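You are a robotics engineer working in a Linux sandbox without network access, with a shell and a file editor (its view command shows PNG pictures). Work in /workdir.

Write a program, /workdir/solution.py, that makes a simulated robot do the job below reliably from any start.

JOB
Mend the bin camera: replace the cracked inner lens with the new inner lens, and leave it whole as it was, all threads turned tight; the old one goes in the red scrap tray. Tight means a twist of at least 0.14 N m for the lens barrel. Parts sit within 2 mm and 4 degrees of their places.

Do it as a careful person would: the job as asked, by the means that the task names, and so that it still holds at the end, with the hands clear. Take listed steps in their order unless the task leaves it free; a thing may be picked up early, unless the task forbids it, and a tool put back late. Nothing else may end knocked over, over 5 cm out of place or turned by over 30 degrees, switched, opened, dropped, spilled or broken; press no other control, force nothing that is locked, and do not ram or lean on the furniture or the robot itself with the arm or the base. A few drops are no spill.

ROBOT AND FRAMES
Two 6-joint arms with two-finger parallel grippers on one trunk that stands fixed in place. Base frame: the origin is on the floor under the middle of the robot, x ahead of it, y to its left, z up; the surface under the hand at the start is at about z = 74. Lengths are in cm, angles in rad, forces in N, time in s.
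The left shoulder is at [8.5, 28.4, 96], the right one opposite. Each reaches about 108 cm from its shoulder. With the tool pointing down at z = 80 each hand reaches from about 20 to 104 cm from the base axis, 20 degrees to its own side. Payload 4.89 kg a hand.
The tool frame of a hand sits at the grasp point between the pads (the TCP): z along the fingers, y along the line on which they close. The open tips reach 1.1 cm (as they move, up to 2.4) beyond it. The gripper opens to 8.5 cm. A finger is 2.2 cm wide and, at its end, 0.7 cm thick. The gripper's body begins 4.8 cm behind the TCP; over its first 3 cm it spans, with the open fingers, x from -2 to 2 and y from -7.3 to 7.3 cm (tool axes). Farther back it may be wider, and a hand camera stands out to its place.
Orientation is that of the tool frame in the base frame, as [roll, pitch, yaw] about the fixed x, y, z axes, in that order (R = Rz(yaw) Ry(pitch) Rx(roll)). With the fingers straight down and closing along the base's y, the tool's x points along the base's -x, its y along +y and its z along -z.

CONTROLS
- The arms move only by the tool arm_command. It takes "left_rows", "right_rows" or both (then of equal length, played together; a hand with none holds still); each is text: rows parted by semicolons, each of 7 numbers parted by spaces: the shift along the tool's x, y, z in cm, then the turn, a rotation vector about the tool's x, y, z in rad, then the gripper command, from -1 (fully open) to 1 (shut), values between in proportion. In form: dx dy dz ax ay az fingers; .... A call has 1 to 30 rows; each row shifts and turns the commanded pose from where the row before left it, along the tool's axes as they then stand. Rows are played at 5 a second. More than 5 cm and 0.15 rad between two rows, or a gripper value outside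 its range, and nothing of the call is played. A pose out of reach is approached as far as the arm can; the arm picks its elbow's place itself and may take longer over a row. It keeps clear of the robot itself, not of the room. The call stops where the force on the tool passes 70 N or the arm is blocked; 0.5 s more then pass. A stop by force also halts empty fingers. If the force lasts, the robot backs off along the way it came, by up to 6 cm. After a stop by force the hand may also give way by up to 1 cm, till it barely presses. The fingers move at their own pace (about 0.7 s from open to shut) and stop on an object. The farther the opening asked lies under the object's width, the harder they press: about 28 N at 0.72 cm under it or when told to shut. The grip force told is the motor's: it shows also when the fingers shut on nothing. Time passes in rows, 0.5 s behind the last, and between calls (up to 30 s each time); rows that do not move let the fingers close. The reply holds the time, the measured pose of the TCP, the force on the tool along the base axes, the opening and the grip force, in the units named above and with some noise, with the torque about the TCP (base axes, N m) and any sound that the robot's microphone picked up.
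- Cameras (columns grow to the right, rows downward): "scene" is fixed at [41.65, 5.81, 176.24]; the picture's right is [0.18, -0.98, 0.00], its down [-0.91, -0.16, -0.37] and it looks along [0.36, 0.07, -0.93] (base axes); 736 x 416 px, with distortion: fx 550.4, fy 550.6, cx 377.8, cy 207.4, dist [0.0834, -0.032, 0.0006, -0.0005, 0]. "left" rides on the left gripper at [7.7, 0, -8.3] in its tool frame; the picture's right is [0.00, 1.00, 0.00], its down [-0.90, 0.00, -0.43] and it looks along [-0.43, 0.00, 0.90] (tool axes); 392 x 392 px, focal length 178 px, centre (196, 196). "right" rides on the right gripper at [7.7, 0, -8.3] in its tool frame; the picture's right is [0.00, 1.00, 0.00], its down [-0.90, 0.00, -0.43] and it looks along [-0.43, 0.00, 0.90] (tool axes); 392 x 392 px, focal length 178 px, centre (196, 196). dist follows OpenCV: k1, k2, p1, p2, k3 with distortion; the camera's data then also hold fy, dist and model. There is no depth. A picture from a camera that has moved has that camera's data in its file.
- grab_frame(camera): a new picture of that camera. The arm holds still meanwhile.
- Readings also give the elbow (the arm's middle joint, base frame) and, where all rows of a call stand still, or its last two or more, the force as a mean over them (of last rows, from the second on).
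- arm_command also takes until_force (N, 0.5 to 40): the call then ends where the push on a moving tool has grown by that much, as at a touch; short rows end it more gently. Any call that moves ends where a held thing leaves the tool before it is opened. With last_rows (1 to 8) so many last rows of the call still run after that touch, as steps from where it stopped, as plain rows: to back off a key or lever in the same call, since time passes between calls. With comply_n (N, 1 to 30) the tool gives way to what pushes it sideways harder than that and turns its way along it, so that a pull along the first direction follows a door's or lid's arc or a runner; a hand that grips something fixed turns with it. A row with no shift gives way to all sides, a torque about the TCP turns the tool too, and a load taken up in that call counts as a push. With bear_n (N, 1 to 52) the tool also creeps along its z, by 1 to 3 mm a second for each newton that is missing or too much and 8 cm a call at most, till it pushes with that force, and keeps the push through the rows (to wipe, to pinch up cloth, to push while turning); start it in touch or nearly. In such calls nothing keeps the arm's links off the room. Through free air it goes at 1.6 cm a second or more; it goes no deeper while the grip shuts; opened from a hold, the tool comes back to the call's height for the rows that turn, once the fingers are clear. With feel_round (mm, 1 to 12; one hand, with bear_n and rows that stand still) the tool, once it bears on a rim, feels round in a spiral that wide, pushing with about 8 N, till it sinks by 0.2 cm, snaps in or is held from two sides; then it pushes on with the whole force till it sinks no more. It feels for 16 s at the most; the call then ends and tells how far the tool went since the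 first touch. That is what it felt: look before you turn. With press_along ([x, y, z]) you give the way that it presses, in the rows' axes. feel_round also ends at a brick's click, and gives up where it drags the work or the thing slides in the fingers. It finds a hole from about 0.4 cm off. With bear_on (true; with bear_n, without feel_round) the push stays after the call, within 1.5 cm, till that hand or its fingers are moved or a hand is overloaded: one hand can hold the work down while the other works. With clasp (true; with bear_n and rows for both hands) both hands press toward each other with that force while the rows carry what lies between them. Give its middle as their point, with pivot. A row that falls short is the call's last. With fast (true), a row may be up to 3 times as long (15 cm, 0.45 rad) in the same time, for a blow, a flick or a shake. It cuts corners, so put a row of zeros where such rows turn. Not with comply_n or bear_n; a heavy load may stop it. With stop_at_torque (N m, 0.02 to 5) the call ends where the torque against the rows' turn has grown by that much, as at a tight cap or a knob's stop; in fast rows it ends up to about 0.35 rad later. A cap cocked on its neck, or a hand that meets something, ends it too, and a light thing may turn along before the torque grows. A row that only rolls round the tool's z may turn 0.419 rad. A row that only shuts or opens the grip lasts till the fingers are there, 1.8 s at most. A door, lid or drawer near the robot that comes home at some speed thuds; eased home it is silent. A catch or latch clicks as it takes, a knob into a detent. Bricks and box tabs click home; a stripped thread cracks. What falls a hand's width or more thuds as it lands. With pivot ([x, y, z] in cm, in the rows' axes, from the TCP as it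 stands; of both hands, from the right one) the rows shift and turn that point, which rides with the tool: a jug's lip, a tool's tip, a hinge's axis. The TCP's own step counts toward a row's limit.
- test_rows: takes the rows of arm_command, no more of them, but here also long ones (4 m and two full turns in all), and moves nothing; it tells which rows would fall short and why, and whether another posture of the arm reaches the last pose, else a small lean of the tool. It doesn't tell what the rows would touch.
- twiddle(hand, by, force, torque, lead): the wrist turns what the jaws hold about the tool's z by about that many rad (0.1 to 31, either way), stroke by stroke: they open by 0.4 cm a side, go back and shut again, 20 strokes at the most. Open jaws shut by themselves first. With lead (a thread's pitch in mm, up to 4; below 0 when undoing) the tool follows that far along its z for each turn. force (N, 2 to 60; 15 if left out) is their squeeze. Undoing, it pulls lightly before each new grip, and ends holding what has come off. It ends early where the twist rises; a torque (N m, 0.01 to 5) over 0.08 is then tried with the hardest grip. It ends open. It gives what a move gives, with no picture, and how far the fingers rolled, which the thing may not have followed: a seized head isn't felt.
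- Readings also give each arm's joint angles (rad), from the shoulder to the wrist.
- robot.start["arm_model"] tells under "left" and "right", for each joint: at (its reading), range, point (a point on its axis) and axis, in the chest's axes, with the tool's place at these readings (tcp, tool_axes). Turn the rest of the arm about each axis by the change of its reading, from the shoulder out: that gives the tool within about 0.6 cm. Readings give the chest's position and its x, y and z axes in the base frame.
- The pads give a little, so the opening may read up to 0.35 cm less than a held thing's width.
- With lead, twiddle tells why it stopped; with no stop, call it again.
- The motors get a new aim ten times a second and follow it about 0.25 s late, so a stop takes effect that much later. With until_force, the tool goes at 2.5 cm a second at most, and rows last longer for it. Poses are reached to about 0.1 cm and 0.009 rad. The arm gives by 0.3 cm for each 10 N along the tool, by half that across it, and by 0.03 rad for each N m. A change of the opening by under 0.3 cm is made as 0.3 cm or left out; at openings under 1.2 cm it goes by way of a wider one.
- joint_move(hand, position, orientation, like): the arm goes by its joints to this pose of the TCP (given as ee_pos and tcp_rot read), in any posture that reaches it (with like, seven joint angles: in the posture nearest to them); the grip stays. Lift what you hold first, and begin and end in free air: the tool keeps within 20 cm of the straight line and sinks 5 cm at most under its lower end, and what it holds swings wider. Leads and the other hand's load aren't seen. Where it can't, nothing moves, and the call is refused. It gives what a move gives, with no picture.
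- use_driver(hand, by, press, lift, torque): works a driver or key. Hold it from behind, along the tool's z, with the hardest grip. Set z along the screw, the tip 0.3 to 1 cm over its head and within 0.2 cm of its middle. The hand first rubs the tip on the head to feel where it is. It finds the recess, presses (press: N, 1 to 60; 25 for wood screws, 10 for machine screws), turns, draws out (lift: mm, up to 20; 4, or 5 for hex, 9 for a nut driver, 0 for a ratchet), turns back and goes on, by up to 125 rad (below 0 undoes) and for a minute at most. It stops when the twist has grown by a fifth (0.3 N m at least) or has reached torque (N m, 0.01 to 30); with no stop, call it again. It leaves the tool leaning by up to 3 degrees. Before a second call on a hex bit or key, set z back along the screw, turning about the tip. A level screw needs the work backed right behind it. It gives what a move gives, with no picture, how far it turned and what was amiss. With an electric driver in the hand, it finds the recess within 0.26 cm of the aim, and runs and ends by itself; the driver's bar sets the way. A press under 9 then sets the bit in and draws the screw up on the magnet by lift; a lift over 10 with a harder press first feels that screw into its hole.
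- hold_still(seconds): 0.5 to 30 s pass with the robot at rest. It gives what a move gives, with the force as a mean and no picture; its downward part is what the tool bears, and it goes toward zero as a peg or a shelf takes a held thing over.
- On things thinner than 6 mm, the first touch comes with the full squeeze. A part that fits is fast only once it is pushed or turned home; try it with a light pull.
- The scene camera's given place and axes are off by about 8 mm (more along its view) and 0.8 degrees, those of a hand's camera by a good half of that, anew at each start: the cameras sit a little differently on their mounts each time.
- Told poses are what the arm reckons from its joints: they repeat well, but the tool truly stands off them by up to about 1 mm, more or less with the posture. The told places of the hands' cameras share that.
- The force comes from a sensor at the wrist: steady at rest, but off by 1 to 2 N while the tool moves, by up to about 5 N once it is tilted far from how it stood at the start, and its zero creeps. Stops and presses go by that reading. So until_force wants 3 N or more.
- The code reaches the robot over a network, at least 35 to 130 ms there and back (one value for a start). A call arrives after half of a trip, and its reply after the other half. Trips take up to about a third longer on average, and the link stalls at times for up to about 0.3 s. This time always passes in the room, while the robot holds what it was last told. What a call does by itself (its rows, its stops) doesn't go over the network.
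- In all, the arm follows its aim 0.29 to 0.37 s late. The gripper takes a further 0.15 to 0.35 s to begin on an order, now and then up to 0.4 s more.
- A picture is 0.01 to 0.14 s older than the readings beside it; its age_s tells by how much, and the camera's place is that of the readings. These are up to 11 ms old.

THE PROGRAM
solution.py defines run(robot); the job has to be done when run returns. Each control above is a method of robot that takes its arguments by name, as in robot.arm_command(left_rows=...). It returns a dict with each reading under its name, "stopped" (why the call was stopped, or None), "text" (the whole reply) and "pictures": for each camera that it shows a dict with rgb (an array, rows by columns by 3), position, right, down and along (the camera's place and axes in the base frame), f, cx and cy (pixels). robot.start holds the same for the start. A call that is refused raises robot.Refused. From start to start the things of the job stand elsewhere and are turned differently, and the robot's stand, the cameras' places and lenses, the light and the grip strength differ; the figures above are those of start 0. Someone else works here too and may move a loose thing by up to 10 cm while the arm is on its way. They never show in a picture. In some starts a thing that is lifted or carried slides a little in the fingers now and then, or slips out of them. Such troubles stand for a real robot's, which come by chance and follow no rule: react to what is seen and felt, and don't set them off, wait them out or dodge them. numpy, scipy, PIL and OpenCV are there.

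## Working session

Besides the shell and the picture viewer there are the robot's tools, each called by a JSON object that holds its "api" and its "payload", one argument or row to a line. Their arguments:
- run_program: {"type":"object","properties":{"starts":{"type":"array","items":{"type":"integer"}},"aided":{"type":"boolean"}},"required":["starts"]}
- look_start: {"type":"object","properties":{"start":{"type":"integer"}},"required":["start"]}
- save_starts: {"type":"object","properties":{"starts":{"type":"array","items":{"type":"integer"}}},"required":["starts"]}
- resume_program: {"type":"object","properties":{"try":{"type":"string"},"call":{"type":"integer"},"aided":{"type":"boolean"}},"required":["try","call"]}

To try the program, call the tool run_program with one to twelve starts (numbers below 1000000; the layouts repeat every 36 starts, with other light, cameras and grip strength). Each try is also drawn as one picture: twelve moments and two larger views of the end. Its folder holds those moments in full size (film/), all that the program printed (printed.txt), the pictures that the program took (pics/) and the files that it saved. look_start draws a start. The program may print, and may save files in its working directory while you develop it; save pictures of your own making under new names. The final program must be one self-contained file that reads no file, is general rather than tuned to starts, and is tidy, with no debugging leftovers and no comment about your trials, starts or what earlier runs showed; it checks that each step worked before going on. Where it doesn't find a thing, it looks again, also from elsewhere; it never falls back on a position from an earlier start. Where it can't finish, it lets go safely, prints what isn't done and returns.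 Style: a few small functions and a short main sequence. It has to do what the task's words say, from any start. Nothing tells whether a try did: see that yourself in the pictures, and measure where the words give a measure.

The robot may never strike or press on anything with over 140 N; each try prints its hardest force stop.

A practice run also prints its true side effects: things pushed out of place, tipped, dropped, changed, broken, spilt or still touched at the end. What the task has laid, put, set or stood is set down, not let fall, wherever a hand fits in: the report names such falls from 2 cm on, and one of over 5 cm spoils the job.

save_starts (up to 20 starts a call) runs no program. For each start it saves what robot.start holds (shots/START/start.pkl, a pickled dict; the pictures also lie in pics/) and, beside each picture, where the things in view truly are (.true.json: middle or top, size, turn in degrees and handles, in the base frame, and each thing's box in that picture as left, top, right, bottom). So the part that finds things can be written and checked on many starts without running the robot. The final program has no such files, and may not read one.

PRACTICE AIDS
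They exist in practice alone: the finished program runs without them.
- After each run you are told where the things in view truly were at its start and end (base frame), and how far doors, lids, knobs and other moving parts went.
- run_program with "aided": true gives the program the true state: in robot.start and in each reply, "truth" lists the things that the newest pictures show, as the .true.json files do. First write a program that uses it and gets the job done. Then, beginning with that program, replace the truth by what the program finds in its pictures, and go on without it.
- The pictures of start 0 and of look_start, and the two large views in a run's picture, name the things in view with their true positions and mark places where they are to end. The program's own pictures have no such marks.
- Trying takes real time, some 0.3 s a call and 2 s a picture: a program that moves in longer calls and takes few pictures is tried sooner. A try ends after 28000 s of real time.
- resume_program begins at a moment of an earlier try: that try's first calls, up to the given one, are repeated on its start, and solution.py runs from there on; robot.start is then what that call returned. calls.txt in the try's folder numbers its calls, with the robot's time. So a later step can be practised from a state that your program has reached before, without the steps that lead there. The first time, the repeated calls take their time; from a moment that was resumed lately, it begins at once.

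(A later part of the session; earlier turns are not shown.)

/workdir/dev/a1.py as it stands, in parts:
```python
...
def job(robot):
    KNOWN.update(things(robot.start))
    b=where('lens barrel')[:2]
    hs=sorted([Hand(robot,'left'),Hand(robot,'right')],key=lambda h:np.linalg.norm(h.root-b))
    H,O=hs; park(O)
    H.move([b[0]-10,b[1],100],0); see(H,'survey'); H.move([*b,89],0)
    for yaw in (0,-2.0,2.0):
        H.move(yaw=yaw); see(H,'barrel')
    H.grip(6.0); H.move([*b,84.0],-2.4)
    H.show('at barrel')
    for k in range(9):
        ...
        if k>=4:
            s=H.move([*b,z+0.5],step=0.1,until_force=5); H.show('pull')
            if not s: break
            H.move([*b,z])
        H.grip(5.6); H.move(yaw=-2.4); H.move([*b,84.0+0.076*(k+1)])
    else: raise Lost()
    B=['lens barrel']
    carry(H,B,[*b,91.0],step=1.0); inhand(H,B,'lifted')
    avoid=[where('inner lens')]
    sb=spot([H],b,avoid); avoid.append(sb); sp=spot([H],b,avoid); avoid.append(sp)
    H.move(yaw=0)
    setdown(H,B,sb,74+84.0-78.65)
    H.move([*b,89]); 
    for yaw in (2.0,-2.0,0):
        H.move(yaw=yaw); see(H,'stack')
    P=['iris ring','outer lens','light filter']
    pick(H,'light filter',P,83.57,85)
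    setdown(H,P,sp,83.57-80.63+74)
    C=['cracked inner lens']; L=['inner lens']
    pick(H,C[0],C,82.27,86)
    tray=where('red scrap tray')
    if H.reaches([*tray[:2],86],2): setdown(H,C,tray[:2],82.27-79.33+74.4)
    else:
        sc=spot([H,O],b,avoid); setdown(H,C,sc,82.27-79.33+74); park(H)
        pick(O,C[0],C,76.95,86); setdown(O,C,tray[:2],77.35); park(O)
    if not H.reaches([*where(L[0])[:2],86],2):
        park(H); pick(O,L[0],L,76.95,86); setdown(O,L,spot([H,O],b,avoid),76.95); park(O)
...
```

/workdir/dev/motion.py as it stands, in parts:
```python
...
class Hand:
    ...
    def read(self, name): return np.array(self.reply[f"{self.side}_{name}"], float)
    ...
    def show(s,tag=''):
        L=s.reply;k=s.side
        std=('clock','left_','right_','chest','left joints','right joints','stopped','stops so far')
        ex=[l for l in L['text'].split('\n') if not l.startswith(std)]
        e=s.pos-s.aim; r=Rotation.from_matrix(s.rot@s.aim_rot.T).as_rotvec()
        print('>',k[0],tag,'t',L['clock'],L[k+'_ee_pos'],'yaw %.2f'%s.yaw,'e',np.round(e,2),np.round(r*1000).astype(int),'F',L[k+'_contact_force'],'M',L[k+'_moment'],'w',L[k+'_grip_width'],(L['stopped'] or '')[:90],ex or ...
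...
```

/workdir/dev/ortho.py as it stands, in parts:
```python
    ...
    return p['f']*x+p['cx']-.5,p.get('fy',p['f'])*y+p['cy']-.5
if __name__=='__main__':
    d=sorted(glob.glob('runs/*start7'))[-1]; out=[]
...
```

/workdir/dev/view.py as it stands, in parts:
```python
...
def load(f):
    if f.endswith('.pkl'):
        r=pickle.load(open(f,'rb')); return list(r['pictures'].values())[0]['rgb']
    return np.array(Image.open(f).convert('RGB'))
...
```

View /workdir/pics/v.png

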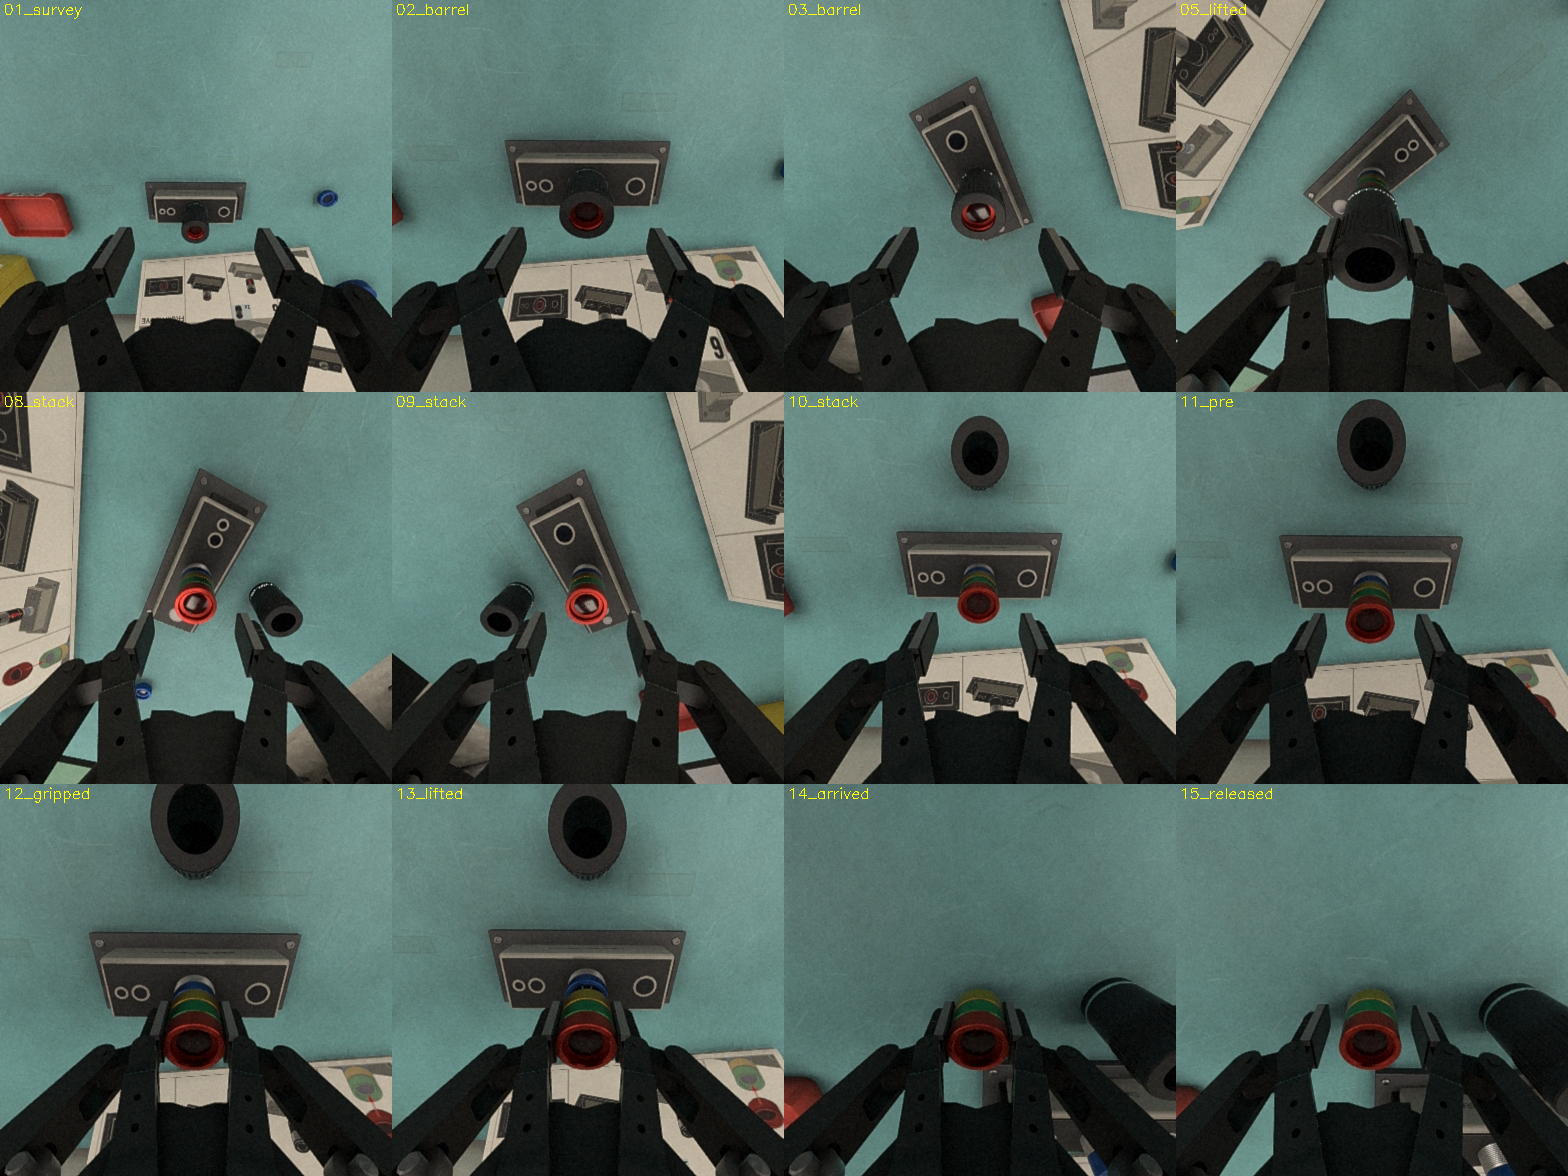

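View /workdir/pics/v2.png

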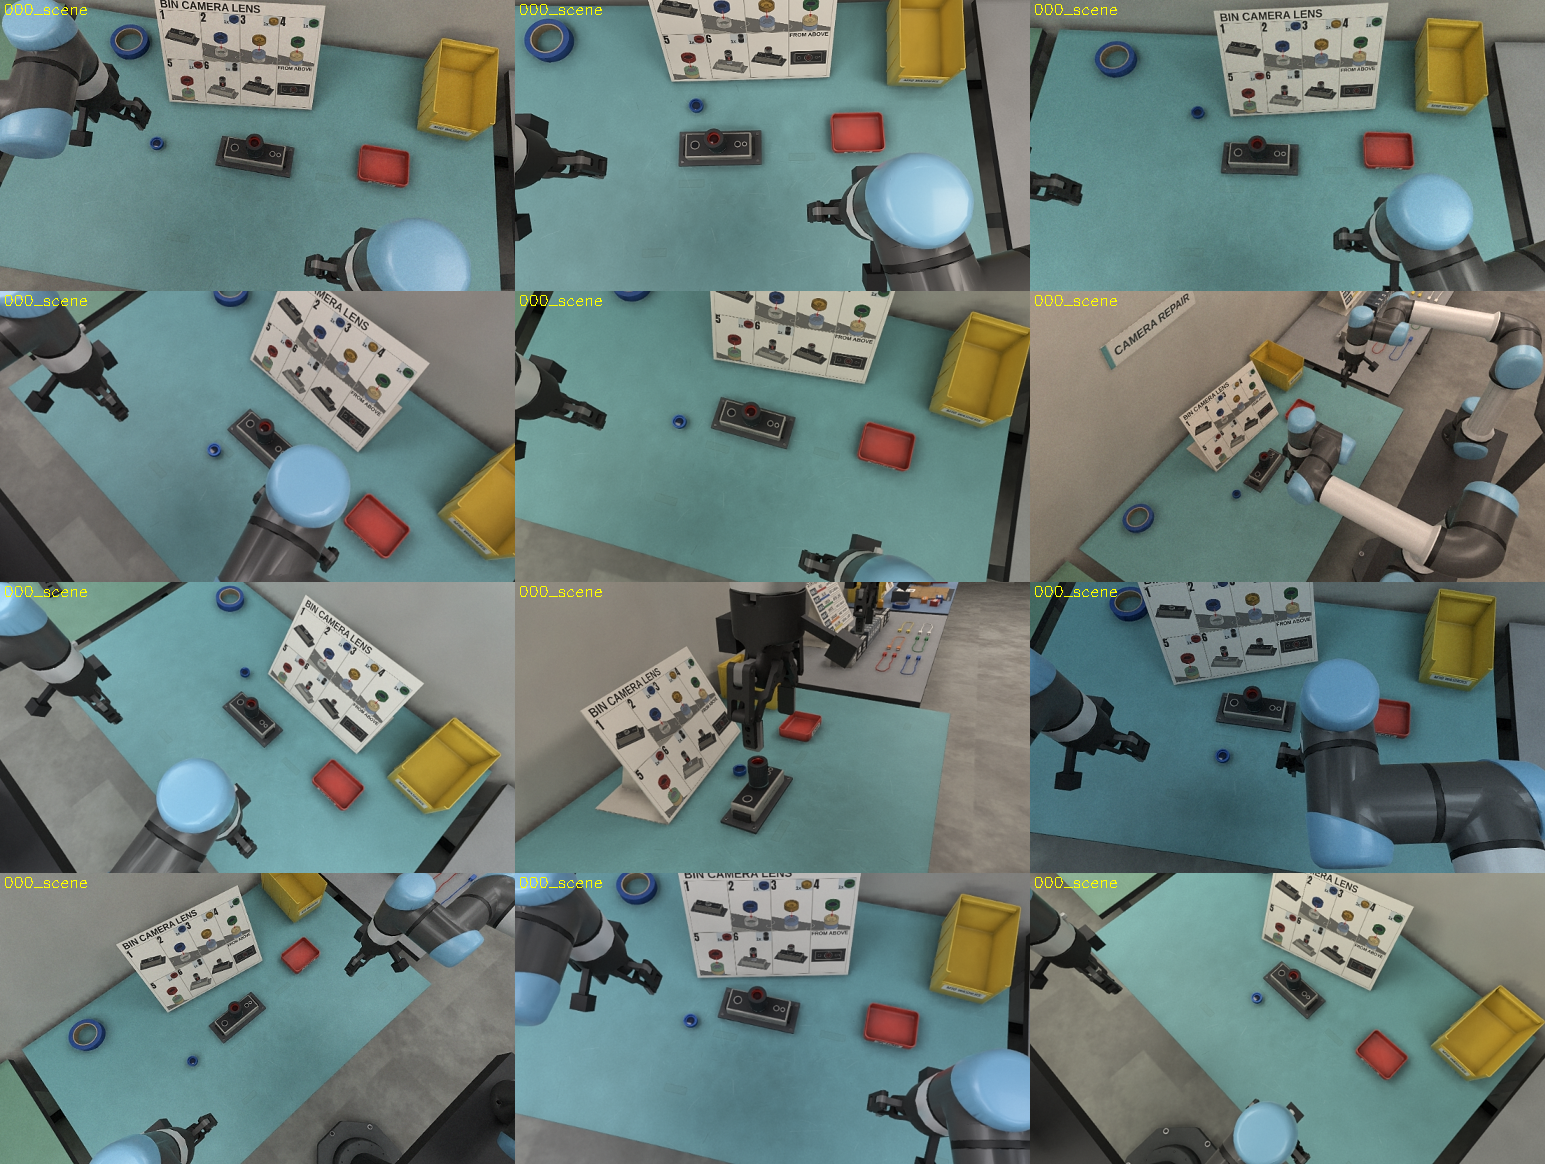

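```bash
cd /workdir; cat > dev/t1.py <<'EOF'
import pickle,glob,numpy as np,cv2,sys
from PIL import Image
def norm(rgb):
    im=cv2.GaussianBlur(rgb.astype('f4'),(0,0),0.8)
    r,g,b=im.transpose(2,0,1)
    teal=(g>1.15*r)&(b>1.05*r)&(g>40)
    t=np.median(im[teal],0)
    return im/t*np.array([0.62,1.0,0.98],'f4'),t
for s in range(0,36,1):
    st=pickle.load(open(f'shots/{s}/start.pkl','rb'))
    o=[]
    for c in ('scene','left','right'):
        n,t=norm(st['pictures'][c]['rgb']); o.append(f'{t[0]/t[1]:.2f} {t[1]:.0f} {t[2]/t[1]:.2f}')
    if s%3==0: print(s,o)
fs=['runs/012_start1/02_barrel.pkl','runs/012_start2/10_stack.pkl','runs/012_start3/16_pre.pkl','runs/012_start4/07_released.pkl','runs/012_start6/01_survey.pkl','runs/009_start0/p2.pkl']
rows=[]
for f in fs:
    p=list(pickle.load(open(f,'rb'))['pictures'].values())[0]
    n,t=norm(p['rgb']); r,g,b=n.transpose(2,0,1); m=n.max(2)+0.1
    sc=[np.minimum(r-g,r-2*g+b)/m,(np.minimum(r,g)-b)/m,(g-np.maximum(r,b))/m,(b-np.maximum(r,g))/m]
    ims=[np.clip(n*180,0,255).astype('u1')]+[cv2.applyColorMap(np.clip(s*400,0,255).astype('u1'),cv2.COLORMAP_JET)[...,::-1] for s in sc]+[cv2.applyColorMap(np.clip(g*400,0,255).astype('u1'),cv2.COLORMAP_JET)[...,::-1]]
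    rows.append(np.hstack([i[70:330,66:326] for i in ims]))
Image.fromarray(np.vstack(rows)).save('pics/v.png')
EOF
python3 dev/t1.py
```

```text
0 ['0.73 136 1.00', '0.74 129 0.95', '0.71 130 0.98']
3 ['0.72 142 1.03', '0.71 156 1.04', '0.73 114 1.01']
6 ['0.70 159 1.02', '0.69 160 1.02', '0.71 156 0.99']
9 ['0.70 143 1.01', '0.70 152 1.00', '0.74 128 0.98']
12 ['0.69 143 1.00', '0.68 123 1.00', '0.70 152 1.00']
15 ['0.71 134 1.00', '0.69 147 1.02', '0.67 151 1.03']
18 ['0.70 185 1.04', '0.70 173 1.02', '0.69 173 1.01']
21 ['0.71 153 1.00', '0.69 152 1.03', '0.72 130 1.01']
24 ['0.69 153 1.00', '0.69 181 0.99', '0.71 153 1.01']
27 ['0.68 155 1.04', '0.70 178 1.04', '0.82 174 0.96']
30 ['0.71 151 1.01', '0.65 151 1.06', '0.68 154 1.02']
33 ['0.71 162 1.02', '0.71 170 1.01', '0.72 181 0.99']
```

View /workdir/pics/v.png

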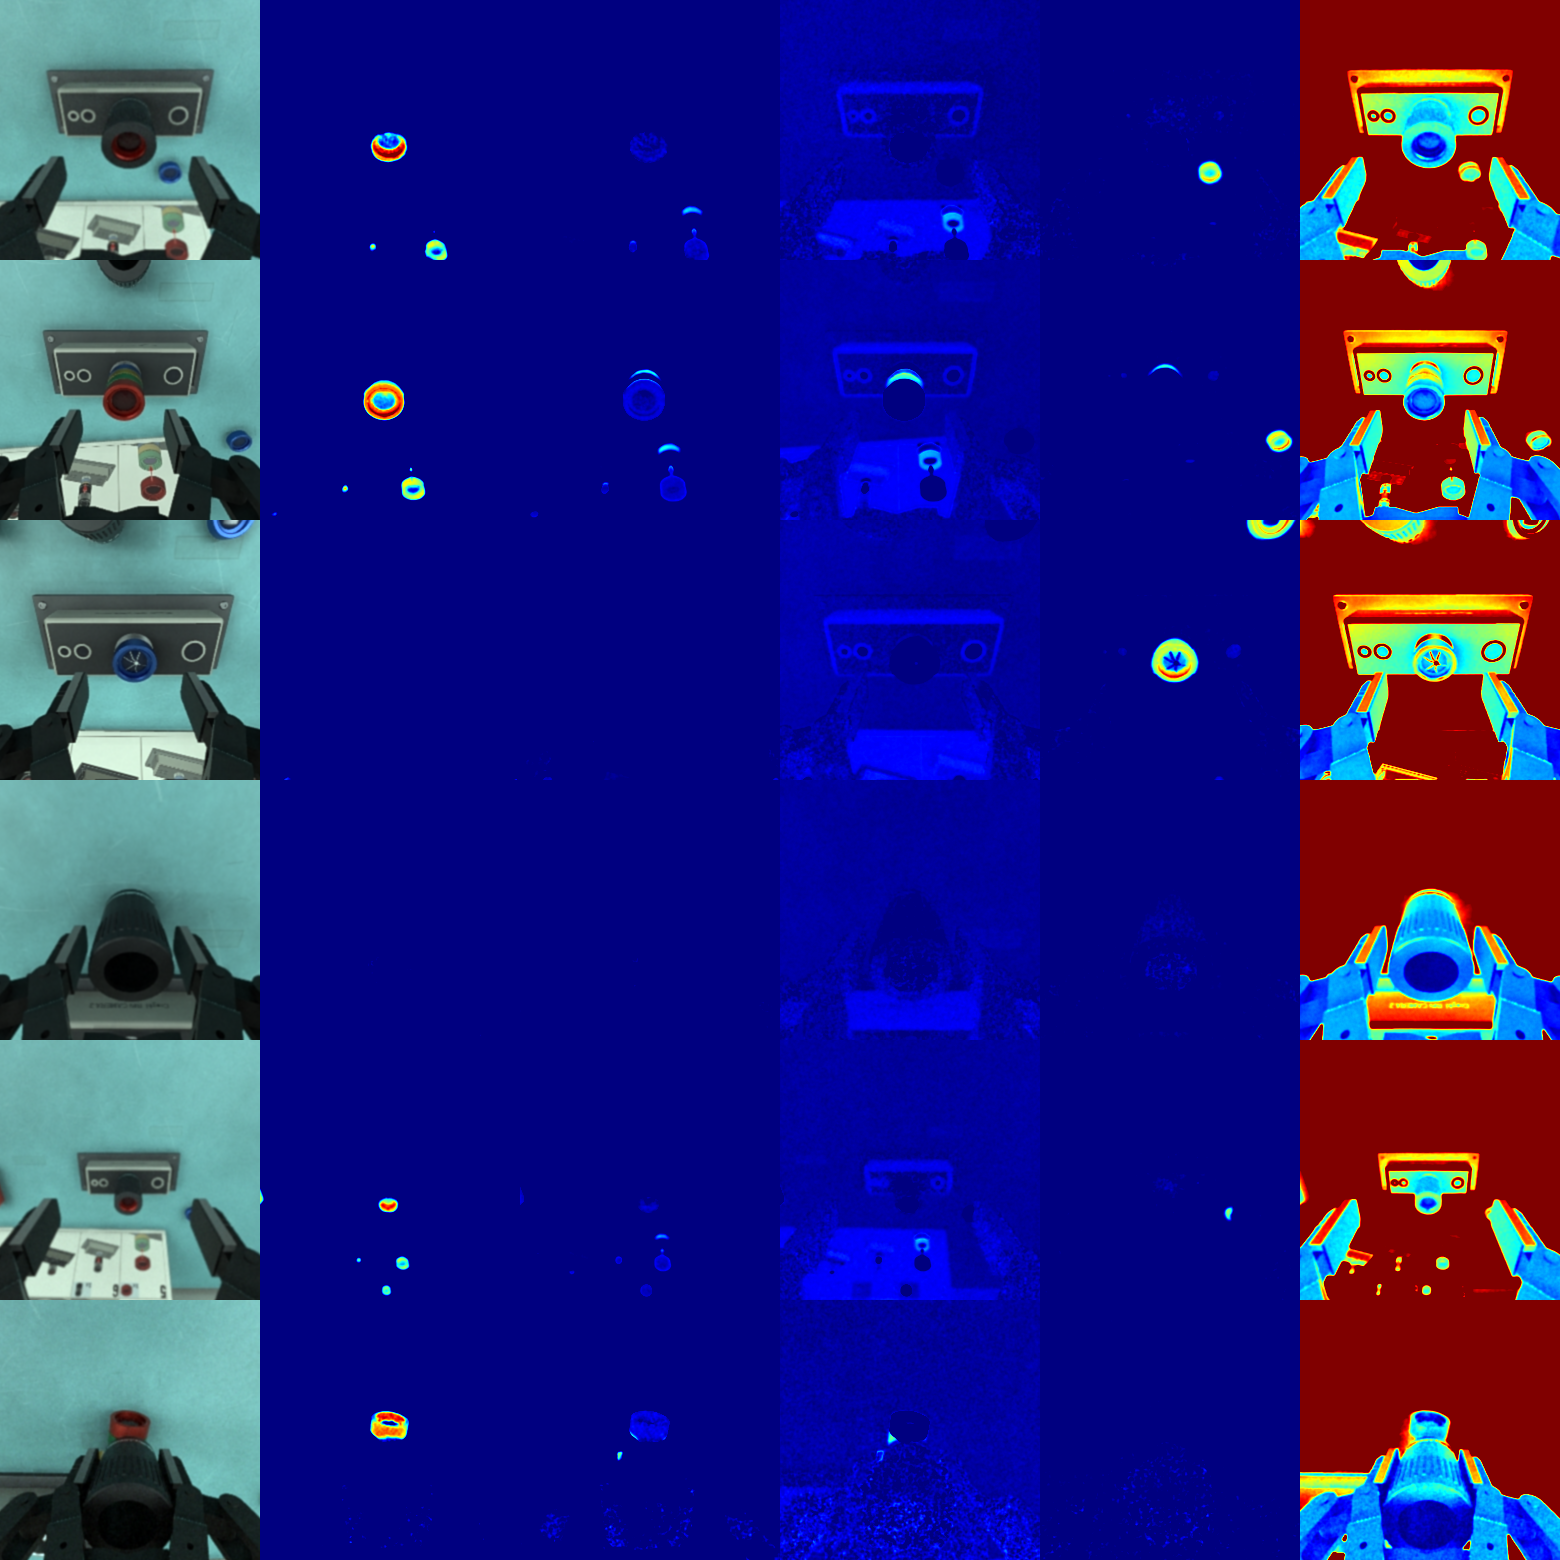

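```bash
cd /workdir; mkdir -p src; cat > src/a_see.py <<'EOF'
"""Mend the bin camera: take off the barrel and the rings under it, scrap the cracked
inner lens, build the stack up again on the new one and screw the barrel tight.

Lengths are in cm, angles in rad. A part's axis runs from its foot to its top.
"""
import cv2
import numpy as np
from scipy import ndimage
from scipy.optimize import least_squares
from scipy.spatial.transform import Rotation

UP = np.array([0.0, 0.0, 1.0])
TABLE = 74.0
TABLE_COLOUR = np.array([0.7, 1.0, 1.0], np.float32)

# Round shapes, as circles: (radius, height over the part's middle).
RING = np.array([(1.8, 0.875), (1.8, -0.425), (1.4, -0.875)])
BARREL = np.array([(2.3, 3.35), (2.3, -3.35)])
MOUTH = np.array([(1.5, 3.35)])

# How strongly a pixel shows each colour, and the share of its brightness that counts.
COLOURS = {
    "red": (lambda r, g, b: np.minimum(r - g, r - 2 * g + b), 0.15),
    "yellow": (lambda r, g, b: np.minimum(r, g) - b, 0.22),
    "green": (lambda r, g, b: g - np.maximum(r, b), 0.15),
    "blue": (lambda r, g, b: b - np.maximum(r, g), 0.15),
    "black": (lambda r, g, b: np.minimum(0.42 - g, 0.1), 0.0),
    "hollow": (lambda r, g, b: 0.11 - np.minimum((r + g + b) / 3, 0.25), 0.0),
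}


class Mishap(Exception):
    """A step did not work out; it may be tried again after a new look."""


class Stuck(Exception):
    """The job cannot be finished."""


# ---------------------------------------------------------------- seeing

class View:
    """A picture, evened out to the table's colour, with its camera."""

    def __init__(self, picture, mount=np.zeros(6)):
        self.camera, self.mount = picture, mount
        rgb = cv2.GaussianBlur(picture["rgb"].astype(np.float32), (0, 0), 0.8)
        r, g, b = rgb.transpose(2, 0, 1)
        teal = (g > 1.15 * r) & (b > 1.05 * r) & (g > 40)
        tint = np.median(rgb[teal], axis=0) if teal.sum() > 500 else 150 * TABLE_COLOUR
        self.rgb = rgb / tint * TABLE_COLOUR
        self.bright = self.rgb.max(axis=2)
        r, g, b = self.rgb.transpose(2, 0, 1) / (self.rgb[..., 1] + 1e-3)
        self.table = (r > 0.5) & (r < 0.9) & (abs(b - 1) < 0.11) & (self.bright > 0.35)
        self.paper = (r > 0.92) & (r < 1.25) & (abs(b - 1) < 0.25) & (self.bright > 0.55)

    def frame(self, shift=0.0):
        """The camera's place and axes, set right by the error of its mount."""
        mount = self.mount + shift
        axes = np.array([self.camera[name] for name in ("right", "down", "along")])
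        turn = cv2.Rodrigues(mount[3:])[0]
        return self.camera["position"] + mount[:3] @ axes, turn @ axes

    def lens(self):
        cam = self.camera
        focal = np.array([cam["f"], cam.get("fy", cam["f"])])
        return focal, np.array([cam["cx"], cam["cy"]]) - 0.5, cam.get("dist", np.zeros(5))[:2]

    def project(self, points, shift=0.0):
        (eye, axes), (focal, middle, (k1, k2)) = self.frame(shift), self.lens()
        local = (points - eye) @ axes.T
        flat = local[..., :2] / np.maximum(local[..., 2:], 0.1)
        square = np.minimum((flat ** 2).sum(axis=-1, keepdims=True), 1.0)
        return flat * (1 + k1 * square + k2 * square ** 2) * focal + middle

    def at_height(self, pixels, height):
        """The points at that height which these pixels show."""
        (eye, axes), (focal, middle, (k1, k2)) = self.frame(), self.lens()
        flat = (pixels - middle) / focal
        square = (flat ** 2).sum(axis=-1, keepdims=True)
        rays = flat / (1 + k1 * square + k2 * square ** 2) @ axes[:2] + axes[2]
        return eye + rays * (height - eye[2]) / np.minimum(rays[..., 2:], -0.05)

    def sample(self, image, pixels, outside=0.0):
        spots = np.moveaxis(pixels[..., ::-1], -1, 0)
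        return ndimage.map_coordinates(image.astype(np.float32), spots, order=1, cval=outside)

    def strength(self, colour):
        return COLOURS[colour][0](*self.rgb.transpose(2, 0, 1))

    def blobs(self, colour, height, sizes, hidden=None):
        """(place, hull) of each patch of this colour and size that is not a print."""
        mask = (self.strength(colour) > COLOURS[colour][1] * (self.bright + 0.15)).astype(np.uint8)
        if hidden is not None:
            cv2.fillConvexPoly(mask, cv2.convexHull(self.project(hidden).astype(np.int32)), 0)
        mask = cv2.morphologyEx(mask, cv2.MORPH_OPEN, np.ones((2, 2), np.uint8), anchor=(0, 0))
        (eye, axes), found = self.frame(), []
        for contour in cv2.findContours(mask, cv2.RETR_LIST, cv2.CHAIN_APPROX_SIMPLE)[0]:
            if cv2.contourArea(contour, oriented=True) > -12:
                continue
            hull = cv2.convexHull(contour)[:, 0].astype(float)
            middle, sides, _ = cv2.minAreaRect(contour)
            place = self.at_height(np.array(middle), height)
            size = (min(sides) + max(sides) + 2) / 2 * ((place - eye) @ axes[2]) / self.camera["f"]
            points, normals = round_hull(hull)
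            if sizes[0] < size < sizes[1] and self.sample(self.paper, points + 4 * normals).mean() < 0.6:
                found.append((place, hull))
        return found

    def edges(self, colour, hull):
        """Points along a patch's hull where its colour really ends, to a part of a pixel."""
        points, normals = round_hull(hull)
        steps = np.arange(-3.0, 4.1, 0.25)
        rays = points[:, None] + steps[:, None] * normals[:, None]
        profile = self.sample(self.strength(colour), rays, np.nan)
        drop = np.nan_to_num(profile[:, :-4] - profile[:, 4:])
        peak = drop.max(axis=1)
        weight = np.maximum(drop - 0.6 * peak[:, None], 0) + 1e-9
        points = points + normals * (weight @ steps[2:-2] / weight.sum(axis=1))[:, None]
        return points[peak > 0.25 * np.percentile(peak, 75)]


def round_hull(hull, count=64):
    """Evenly spaced points round a convex outline, with their outward normals."""
    loop = np.vstack([hull, hull[:1]])
    length = np.r_[0, np.cumsum(np.linalg.norm(np.diff(loop, axis=0), axis=1))]
    marks = np.linspace(0, length[-1], count, endpoint=False)
    points = np.column_stack([np.interp(marks, length, loop[:, i]) for i in (0, 1)])
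    along = np.roll(points, -2, axis=0) - np.roll(points, 2, axis=0)
    return points, along[:, ::-1] * (1, -1) / (np.linalg.norm(along, axis=1, keepdims=True) + 1e-9)


def across(axis):
    """Two directions at right angles to an axis and to each other."""
    first = np.cross(axis, (0.6, 0.0, 0.8) if abs(axis[2]) < 0.3 else (1.0, 0.0, 0.0))
    first /= np.linalg.norm(first)
    return np.array([first, np.cross(axis, first)])


def solid(shape, centre, axis):
    """Points on the circles of a round shape."""
    angles = np.linspace(0, 2 * np.pi, 48, endpoint=False)
    circle = np.column_stack([np.cos(angles), np.sin(angles)]) @ across(axis)
    return np.vstack([centre + radius * circle + height * axis for radius, height in shape])


def beyond(points, cloud):
    """How far each point lies outside the convex outline of a cloud of points."""
    corners = cloud[cv2.convexHull(cloud.astype(np.float32), returnPoints=False)[:, 0]]
    normals = (np.roll(corners, -1, axis=0) - corners)[:, ::-1] * (1, -1)
    normals /= np.linalg.norm(normals, axis=1, keepdims=True) + 1e-12
    return (points @ normals.T - (corners * normals).sum(axis=1)).max(axis=1)


def fit(sightings, shape, centre, axis, rise=0.0, lean=0.0, mount=0.0):
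    """Lay a shape's outline on the edges seen in some views.

    Its place on the level is free; rise, lean and mount tell how unsure its height, its
    axis and the camera's mount are. Gives the miss in pixels, centre, axis and mount error.
    """
    slack = np.r_[5.0, 5.0, rise, lean, lean, mount * np.repeat([0.4, 0.01], 3)]
    free = np.flatnonzero(slack)

    def unpack(values):
        change = np.zeros(11)
        change[free] = values * slack[free]
        leaned = axis + change[3:5] @ across(axis)
        return centre + change[:3], leaned / np.linalg.norm(leaned), change[5:]

    def misses(values):
        place, leaned, shift = unpack(values)
        points = solid(shape, place, leaned)
        return np.concatenate([beyond(edges, view.project(points, shift)) for view, edges in sightings])

    best = least_squares(lambda values: np.r_[misses(values), values], np.zeros(len(free)),
                         loss="soft_l1", f_scale=0.5, x_scale="jac", max_nfev=40).x
    return (np.minimum(abs(misses(best)), 3.0).mean(), *unpack(best))
EOF
cat > dev/t2.py <<'EOF'
import pickle,glob,sys,time
exec(open('src/a_see.py').read())
np.set_printoptions(precision=3,suppress=True,linewidth=200)
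def L(f):
    r=pickle.load(open(f,'rb')); return list(r['pictures'].values())[0],{x['name']:x for x in r['truth']},r
def sight(v,colour,shape,c,sizes=(2,5.5),hidden=None):
    c=np.array(c); p=c+UP*shape[:,1].mean()
    bs=v.blobs(colour,p[2],sizes,hidden)
    if not bs: return None
    pl,h=min(bs,key=lambda b:np.linalg.norm(b[0]-p))
    if np.linalg.norm(pl-p)>3: return None
    return v,v.edges(colour,h)
if __name__=='__main__':
  for d in ['runs/011_start0']+sorted(glob.glob('runs/012_start*')):
    S=[]
    for f in sorted(glob.glob(d+'/0[1-4]_*.pkl')):
        p,T,r=L(f); c=np.array(T['lens barrel']['centre']); s=sight(View(p),'red',MOUTH,c,(1.5,4))
        if s: S.append(s)
    t=time.time(); m,cc,ax,mt=fit(S,MOUTH,c+[.5,.5,0],UP,mount=1); print(d,len(S),'mouth %.2f'%m,cc-c,mt,'%.2fs'%(time.time()-t))
    S=[]
    for f in sorted(glob.glob(d+'/*_stack.pkl'))+glob.glob(d+'/11_pre.pkl'):
        p,T,r=L(f); c=np.array(T['light filter']['centre']); s=sight(View(p),'red',RING,c)
        if s: S.append(s)
    if not S: continue
    m,cc,ax,mt=fit(S,RING,c+[.5,.5,0],UP,mount=1); print('                ',len(S),'red   %.2f'%m,cc-c,mt, c)
    for f in sorted(glob.glob(d+'/*.pkl'))[4:]:
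        p,T,r=L(f); v=View(p,mt); side=r['side']; tcp=np.array(r['state'][side+'_ee_pos'])
        if side!=L(d+'/01_survey.pkl')[2]['side']: continue
        for n,col,sh in (('cracked inner lens','blue',RING),('inner lens','blue',RING),('light filter','red',RING),('lens barrel','hollow',MOUTH)):
            if n not in T: continue
            c=np.array(T[n]['centre'])
            if np.linalg.norm(c[:2]-tcp[:2])>1 or T[n]['tilt']>5: continue
            if any(np.linalg.norm(np.array(o.get('centre',[0,0,0]))[:2]-c[:2])<1 and o['foot_top_z'][1]>T[n]['foot_top_z'][1]+.05 for k,o in T.items() if 'foot_top_z' in o and k!=n): continue
            s=sight(v,col,sh,c,(1.5,5.5))
            if not s: print('      ',f[-16:],n,'NOT FOUND'); continue
            a=fit([s],sh,c+[.3,.3,0],UP); b=fit([s],sh,c+[.3,.3,0],UP,rise=1,lean=.2)
            if len(sys.argv)>1: print('      ',f[-16:],n[:8],len(s[1]),'%.2f'%a[0],(a[1]-c)[:2],'free %.2f'%b[0],b[1]-c,np.degrees(b[2][:2]).round(1))
EOF
python3 dev/t2.py; python3 dev/t2.py v | sed -n 14,62p
```

```text
runs/011_start0 4 mouth 0.37 [-0.023 -0.024  0.   ] [-0.008  0.092 -1.546 -0.011 -0.006  0.004] 0.08s
                 4 red   0.47 [-0.012 -0.021  0.   ] [ 0.095 -0.072 -0.987 -0.003  0.001  0.001] [77.5 15.  84.1]
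runs/012_start1 4 mouth 0.32 [0.058 0.051 0.   ] [ 0.321  0.215 -1.158 -0.012  0.011 -0.001] 0.15s
                 4 red   0.48 [0.036 0.07  0.   ] [ 0.18  -0.024 -0.702 -0.001  0.002  0.001] [72.5  9.9 84.1]
       tart1/42_end.pkl lens barrel NOT FOUND
runs/012_start2 4 mouth 0.26 [-0.005  0.001  0.   ] [ 0.528  0.296 -1.488 -0.016 -0.002  0.001] 0.11s
                 4 red   0.48 [-0.026  0.013  0.   ] [ 0.542 -0.003 -0.863 -0.001  0.     0.001] [82.5 15.  84.1]
runs/012_start3 4 mouth 0.34 [-0.019 -0.016  0.   ] [-0.471  0.168 -0.948 -0.013 -0.007  0.004] 0.13s
                 4 red   0.43 [-0.015 -0.025  0.   ] [-0.381 -0.095 -0.256  0.001 -0.003 -0.002] [72.5 10.  84.1]
runs/012_start4 4 mouth 0.32 [ 0.029 -0.009  0.   ] [-0.163  0.622 -0.478 -0.015 -0.009  0.004] 0.11s
                 4 red   0.49 [-0.009 -0.004  0.   ] [-0.167  0.345 -0.076 -0.002 -0.009 -0.003] [77.5  0.  84.1]
runs/012_start6 4 mouth 0.35 [0.042 0.028 0.   ] [ 0.302  0.336 -0.467 -0.02  -0.001  0.   ] 0.10s
                 4 red   0.56 [0.005 0.031 0.   ] [ 0.263 -0.041 -0.159 -0.001 -0.004 -0.001] [82.5 10.  84.1]
runs/012_start8 4 mouth 0.36 [-0.004 -0.001  0.   ] [-0.148  0.417 -0.497 -0.    -0.005  0.004] 0.10s
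                 4 red   0.46 [-0.022 -0.02   0.   ] [-0.126  0.165  0.122  0.015 -0.003 -0.001] [77.5  0.  84.1]
       tart0/16_pre.pkl cracked  64 0.69 [-0.095 -0.026] free 0.62 [-0.116 -0.022  0.063] [ 6.5 -6.7]
       0/17_gripped.pkl cracked  64 0.33 [-0.008  0.02 ] free 0.32 [ 0.028  0.02  -0.051] [-1.5 -0.2]
       t0/18_lifted.pkl cracked  64 0.40 [-0.061  0.005] free 0.28 [-0.085  0.006  0.03 ] [-3.8  0. ]
       0/19_arrived.pkl cracked  64 0.24 [-0.067 -0.043] free 0.23 [-0.031 -0.045 -0.051] [-2.1  0.3]
       /20_released.pkl cracked  64 0.23 [-0.074 -0.043] free 0.20 [-0.117 -0.044  0.063] [0.8 0.7]
runs/012_start1 4 mouth 0.32 [0.058 0.051 0.   ] [ 0.321  0.215 -1.158 -0.012  0.011 -0.001] 0.15s
                 4 red   0.48 [0.036 0.07  0.   ] [ 0.18  -0.024 -0.702 -0.001  0.002  0.001] [72.5  9.9 84.1]
       t1/05_lifted.pkl lens bar 64 0.42 [-0.075  0.216] free 0.08 [-0.074  0.136 -0.041] [-0.4  1.8]
       1/06_arrived.pkl lens bar 64 0.20 [ 0.175 -0.059] free 0.10 [ 0.184 -0.016 -0.031] [ 0.3 -0.8]
       /07_released.pkl lens bar 64 0.23 [ 0.179 -0.032] free 0.09 [ 0.255  0.008 -0.076] [-0.  -0.7]
       rt1/08_stack.pkl light fi 64 0.51 [0.052 0.09 ] free 0.43 [0.063 0.098 0.003] [  5.5 -15.3]
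       rt1/09_stack.pkl light fi 64 0.56 [0.043 0.042] free 0.54 [ 0.042  0.029 -0.018] [ 5.4 12.6]
       rt1/10_stack.pkl light fi 64 0.38 [-0.01  0.08] free 0.37 [ 0.09   0.073 -0.166] [-3.7  0.4]
       tart1/11_pre.pkl light fi 64 0.33 [0.041 0.067] free 0.33 [ 0.059  0.07  -0.028] [-1.7 -0.6]
       1/12_gripped.pkl light fi 58 0.73 [0.226 0.017] free 0.38 [0.018 0.023 0.219] [ 1.2 -1.3]
       t1/13_lifted.pkl light fi 57 0.82 [0.193 0.029] free 0.37 [-0.033  0.038  0.237] [ 0.8 -1.8]
       1/14_arrived.pkl light fi 59 0.84 [ 0.126 -0.012] free 0.38 [-0.094  0.001  0.237] [ 0.9 -2.9]
       /15_released.pkl light fi 64 0.57 [0.092 0.016] free 0.31 [0.018 0.026 0.077] [-1.6 -1.1]
       tart1/16_pre.pkl cracked  64 0.61 [0.013 0.094] free 0.54 [-0.064  0.1    0.137] [ 6.8 -4. ]
       1/17_gripped.pkl cracked  64 0.33 [0.052 0.042] free 0.32 [0.05  0.044 0.001] [-0.2 -0.8]
       t1/18_lifted.pkl cracked  64 0.34 [-0.072  0.047] free 0.26 [-0.052  0.052 -0.034] [-3.9 -1.2]
       1/19_arrived.pkl cracked  64 0.28 [ 0.057 -0.009] free 0.22 [ 0.025 -0.006  0.045] [-1.3 -0.4]
       /20_released.pkl cracked  64 0.30 [-0.003 -0.019] free 0.26 [-0.024 -0.014  0.03 ] [ 0.4 -1.4]
       tart1/27_pre.pkl inner le 64 0.25 [-0.087  0.068] free 0.23 [-0.101  0.072  0.023] [ 1.7 -1.2]
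       1/28_gripped.pkl inner le 64 0.30 [0.113 0.013] free 0.23 [0.071 0.021 0.061] [-1.  -1.3]
       t1/29_lifted.pkl inner le 64 0.39 [0.142 0.016] free 0.31 [0.126 0.031 0.023] [-0.9 -4.5]
       /30_overseat.pkl inner le 64 0.45 [-0.029  0.02 ] free 0.28 [-0.011  0.032 -0.032] [-6.4 -2.4]
       t1/31_seated.pkl inner le 64 0.52 [ 0.044 -0.001] free 0.48 [-0.048  0.     0.125] [ 2.4 -2.6]
       tart1/32_pre.pkl light fi 64 0.41 [0.015 0.064] free 0.39 [ 0.055  0.067 -0.064] [-4. -1.]
       1/33_gripped.pkl light fi 59 0.73 [ 0.116 -0.02 ] free 0.37 [-0.028 -0.015  0.149] [-0.9 -1.6]
       t1/34_lifted.pkl light fi 58 0.58 [ 0.138 -0.018] free 0.31 [ 0.015 -0.016  0.126] [-0.2 -1.7]
       /35_overseat.pkl light fi 58 0.52 [ 0.151 -0.012] free 0.31 [ 0.017 -0.013  0.142] [ 0.4 -1.2]
       t1/36_seated.pkl light fi 64 0.52 [ 0.204 -0.011] free 0.22 [ 0.085 -0.003  0.129] [-0.1 -0.6]
       tart1/37_pre.pkl lens bar 64 0.48 [ 0.079 -0.009] free 0.11 [ 0.209  0.037 -0.248] [ 0.7 -0.9]
       1/38_gripped.pkl lens bar 64 0.22 [ 0.152 -0.006] free 0.13 [ 0.212  0.022 -0.065] [ 0.1 -0.5]
       t1/39_lifted.pkl lens bar 64 0.12 [ 0.149 -0.008] free 0.09 [ 0.179  0.006 -0.029] [-0.  -0.3]
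       40_overstack.pkl lens bar 64 0.69 [-0.002  0.149] free 0.09 [-0.119  0.201 -0.196] [-0.2  1.3]
       art1/41_down.pkl lens bar 64 0.61 [-0.028  0.133] free 0.12 [-0.094  0.154 -0.147] [-0.5  1.3]
       tart1/42_end.pkl lens barrel NOT FOUND
runs/012_start2 4 mouth 0.26 [-0.005  0.001  0.   ] [ 0.528  0.296 -1.488 -0.016 -0.002  0.001] 0.09s
                 4 red   0.48 [-0.026  0.013  0.   ] [ 0.542 -0.003 -0.863 -0.001  0.     0.001] [82.5 15.  84.1]
       t2/05_lifted.pkl lens bar 64 0.23 [-0.069 -0.013] free 0.09 [-0.104  0.024 -0.068] [-0.2  0.2]
       2/06_arrived.pkl lens bar 49 2.89 [-0.467 -0.924] free 2.43 [-1.985 -0.968  2.37 ] [-6.7  9.6]
       /07_released.pkl lens bar 64 0.08 [-0.02   0.037] free 0.07 [ 0.041  0.025 -0.041] [-0.4  0.2]
       rt2/08_stack.pkl light fi 64 0.45 [-0.016  0.038] free 0.42 [-0.018  0.094 -0.076] [  3.8 -13.6]
       rt2/09_stack.pkl light fi 64 0.53 [-0.013 -0.007] free 0.53 [-0.03  -0.034 -0.056] [3.9 6.6]
       rt2/10_stack.pkl light fi 64 0.38 [-0.069  0.017] free 0.38 [ 0.021  0.002 -0.149] [-11.3   1.3]
       tart2/11_pre.pkl light fi 64 0.36 [-0.023  0.008] free 0.35 [-0.029  0.007  0.008] [-0.4  0.6]
       2/12_gripped.pkl light fi 62 0.47 [ 0.057 -0.011] free 0.23 [-0.058  0.005  0.126] [0.4 0. ]
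```

```bash
cd /workdir; cat > dev/t3.py <<'EOF'
exec(open('dev/t2.py').read().split("if __name__")[0])
from PIL import Image
def overlay(v,edges,pts,half=42,sc=5):
    uv=v.project(pts); c=np.round(edges.mean(0)).astype(int)
    im=np.pad(v.camera['rgb'],((half,half),(half,half),(0,0)))[c[1]:c[1]+2*half,c[0]:c[0]+2*half]
    im=(255*(im/255.)**0.6).astype('u1')
    im=cv2.resize(im,None,fx=sc,fy=sc,interpolation=cv2.INTER_CUBIC)
    tr=lambda p:((p-c+half+.5)*sc-.5)
    for p in tr(uv): cv2.circle(im,tuple(np.round(p).astype(int)),1,(255,255,255),-1)
    for p in tr(edges): cv2.circle(im,tuple(np.round(p).astype(int)),1,(255,255,0),-1)
    return im
if __name__=='__main__':
  out=[]
  d='runs/012_start1'
  p,T,r=L(d+'/02_barrel.pkl'); print({k:v for k,v in p.items() if k!='rgb'})
  for f,n,col,sh in (('02_barrel','lens barrel','red',MOUTH),('03_barrel','lens barrel','red',MOUTH),('08_stack','light filter','red',RING),('11_pre','light filter','red',RING),('12_gripped','light filter','red',RING),('15_released','light filter','red',RING),('16_pre','cracked inner lens','blue',RING),('17_gripped','cracked inner lens','blue',RING),('28_gripped','inner lens','blue',RING),('30_overseat','inner lens','blue',RING),('31_seated','inner lens','blue',RING),('38_gripped','lens barrel','hollow',MOUTH)):
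    p,T,r=L(f'{d}/{f}.pkl'); v=View(p,np.array([.18,-.024,-.4,0,.002,0])); c=np.array(T[n]['centre']); s=sight(v,col,sh,c,(1.5,5.5))
    a=fit([s],sh,c,UP,rise=1)
    out.append(overlay(v,s[1],solid(sh,a[1],a[2]),40))
  Image.fromarray(np.vstack([np.hstack(out[i:i+4]) for i in (0,4,8)])).save('pics/v.png')
EOF
python3 dev/t3.py
```

```text
{'position': array([64.78,  9.96, 97.37]), 'right': array([-0.002,  1.   ,  0.002]), 'down': array([0.901, 0.001, 0.433]), 'along': array([ 0.433,  0.003, -0.901]), 'f': 177.6, 'cx': 196.0, 'cy': 196.0, 'age_s': 0.036}
```

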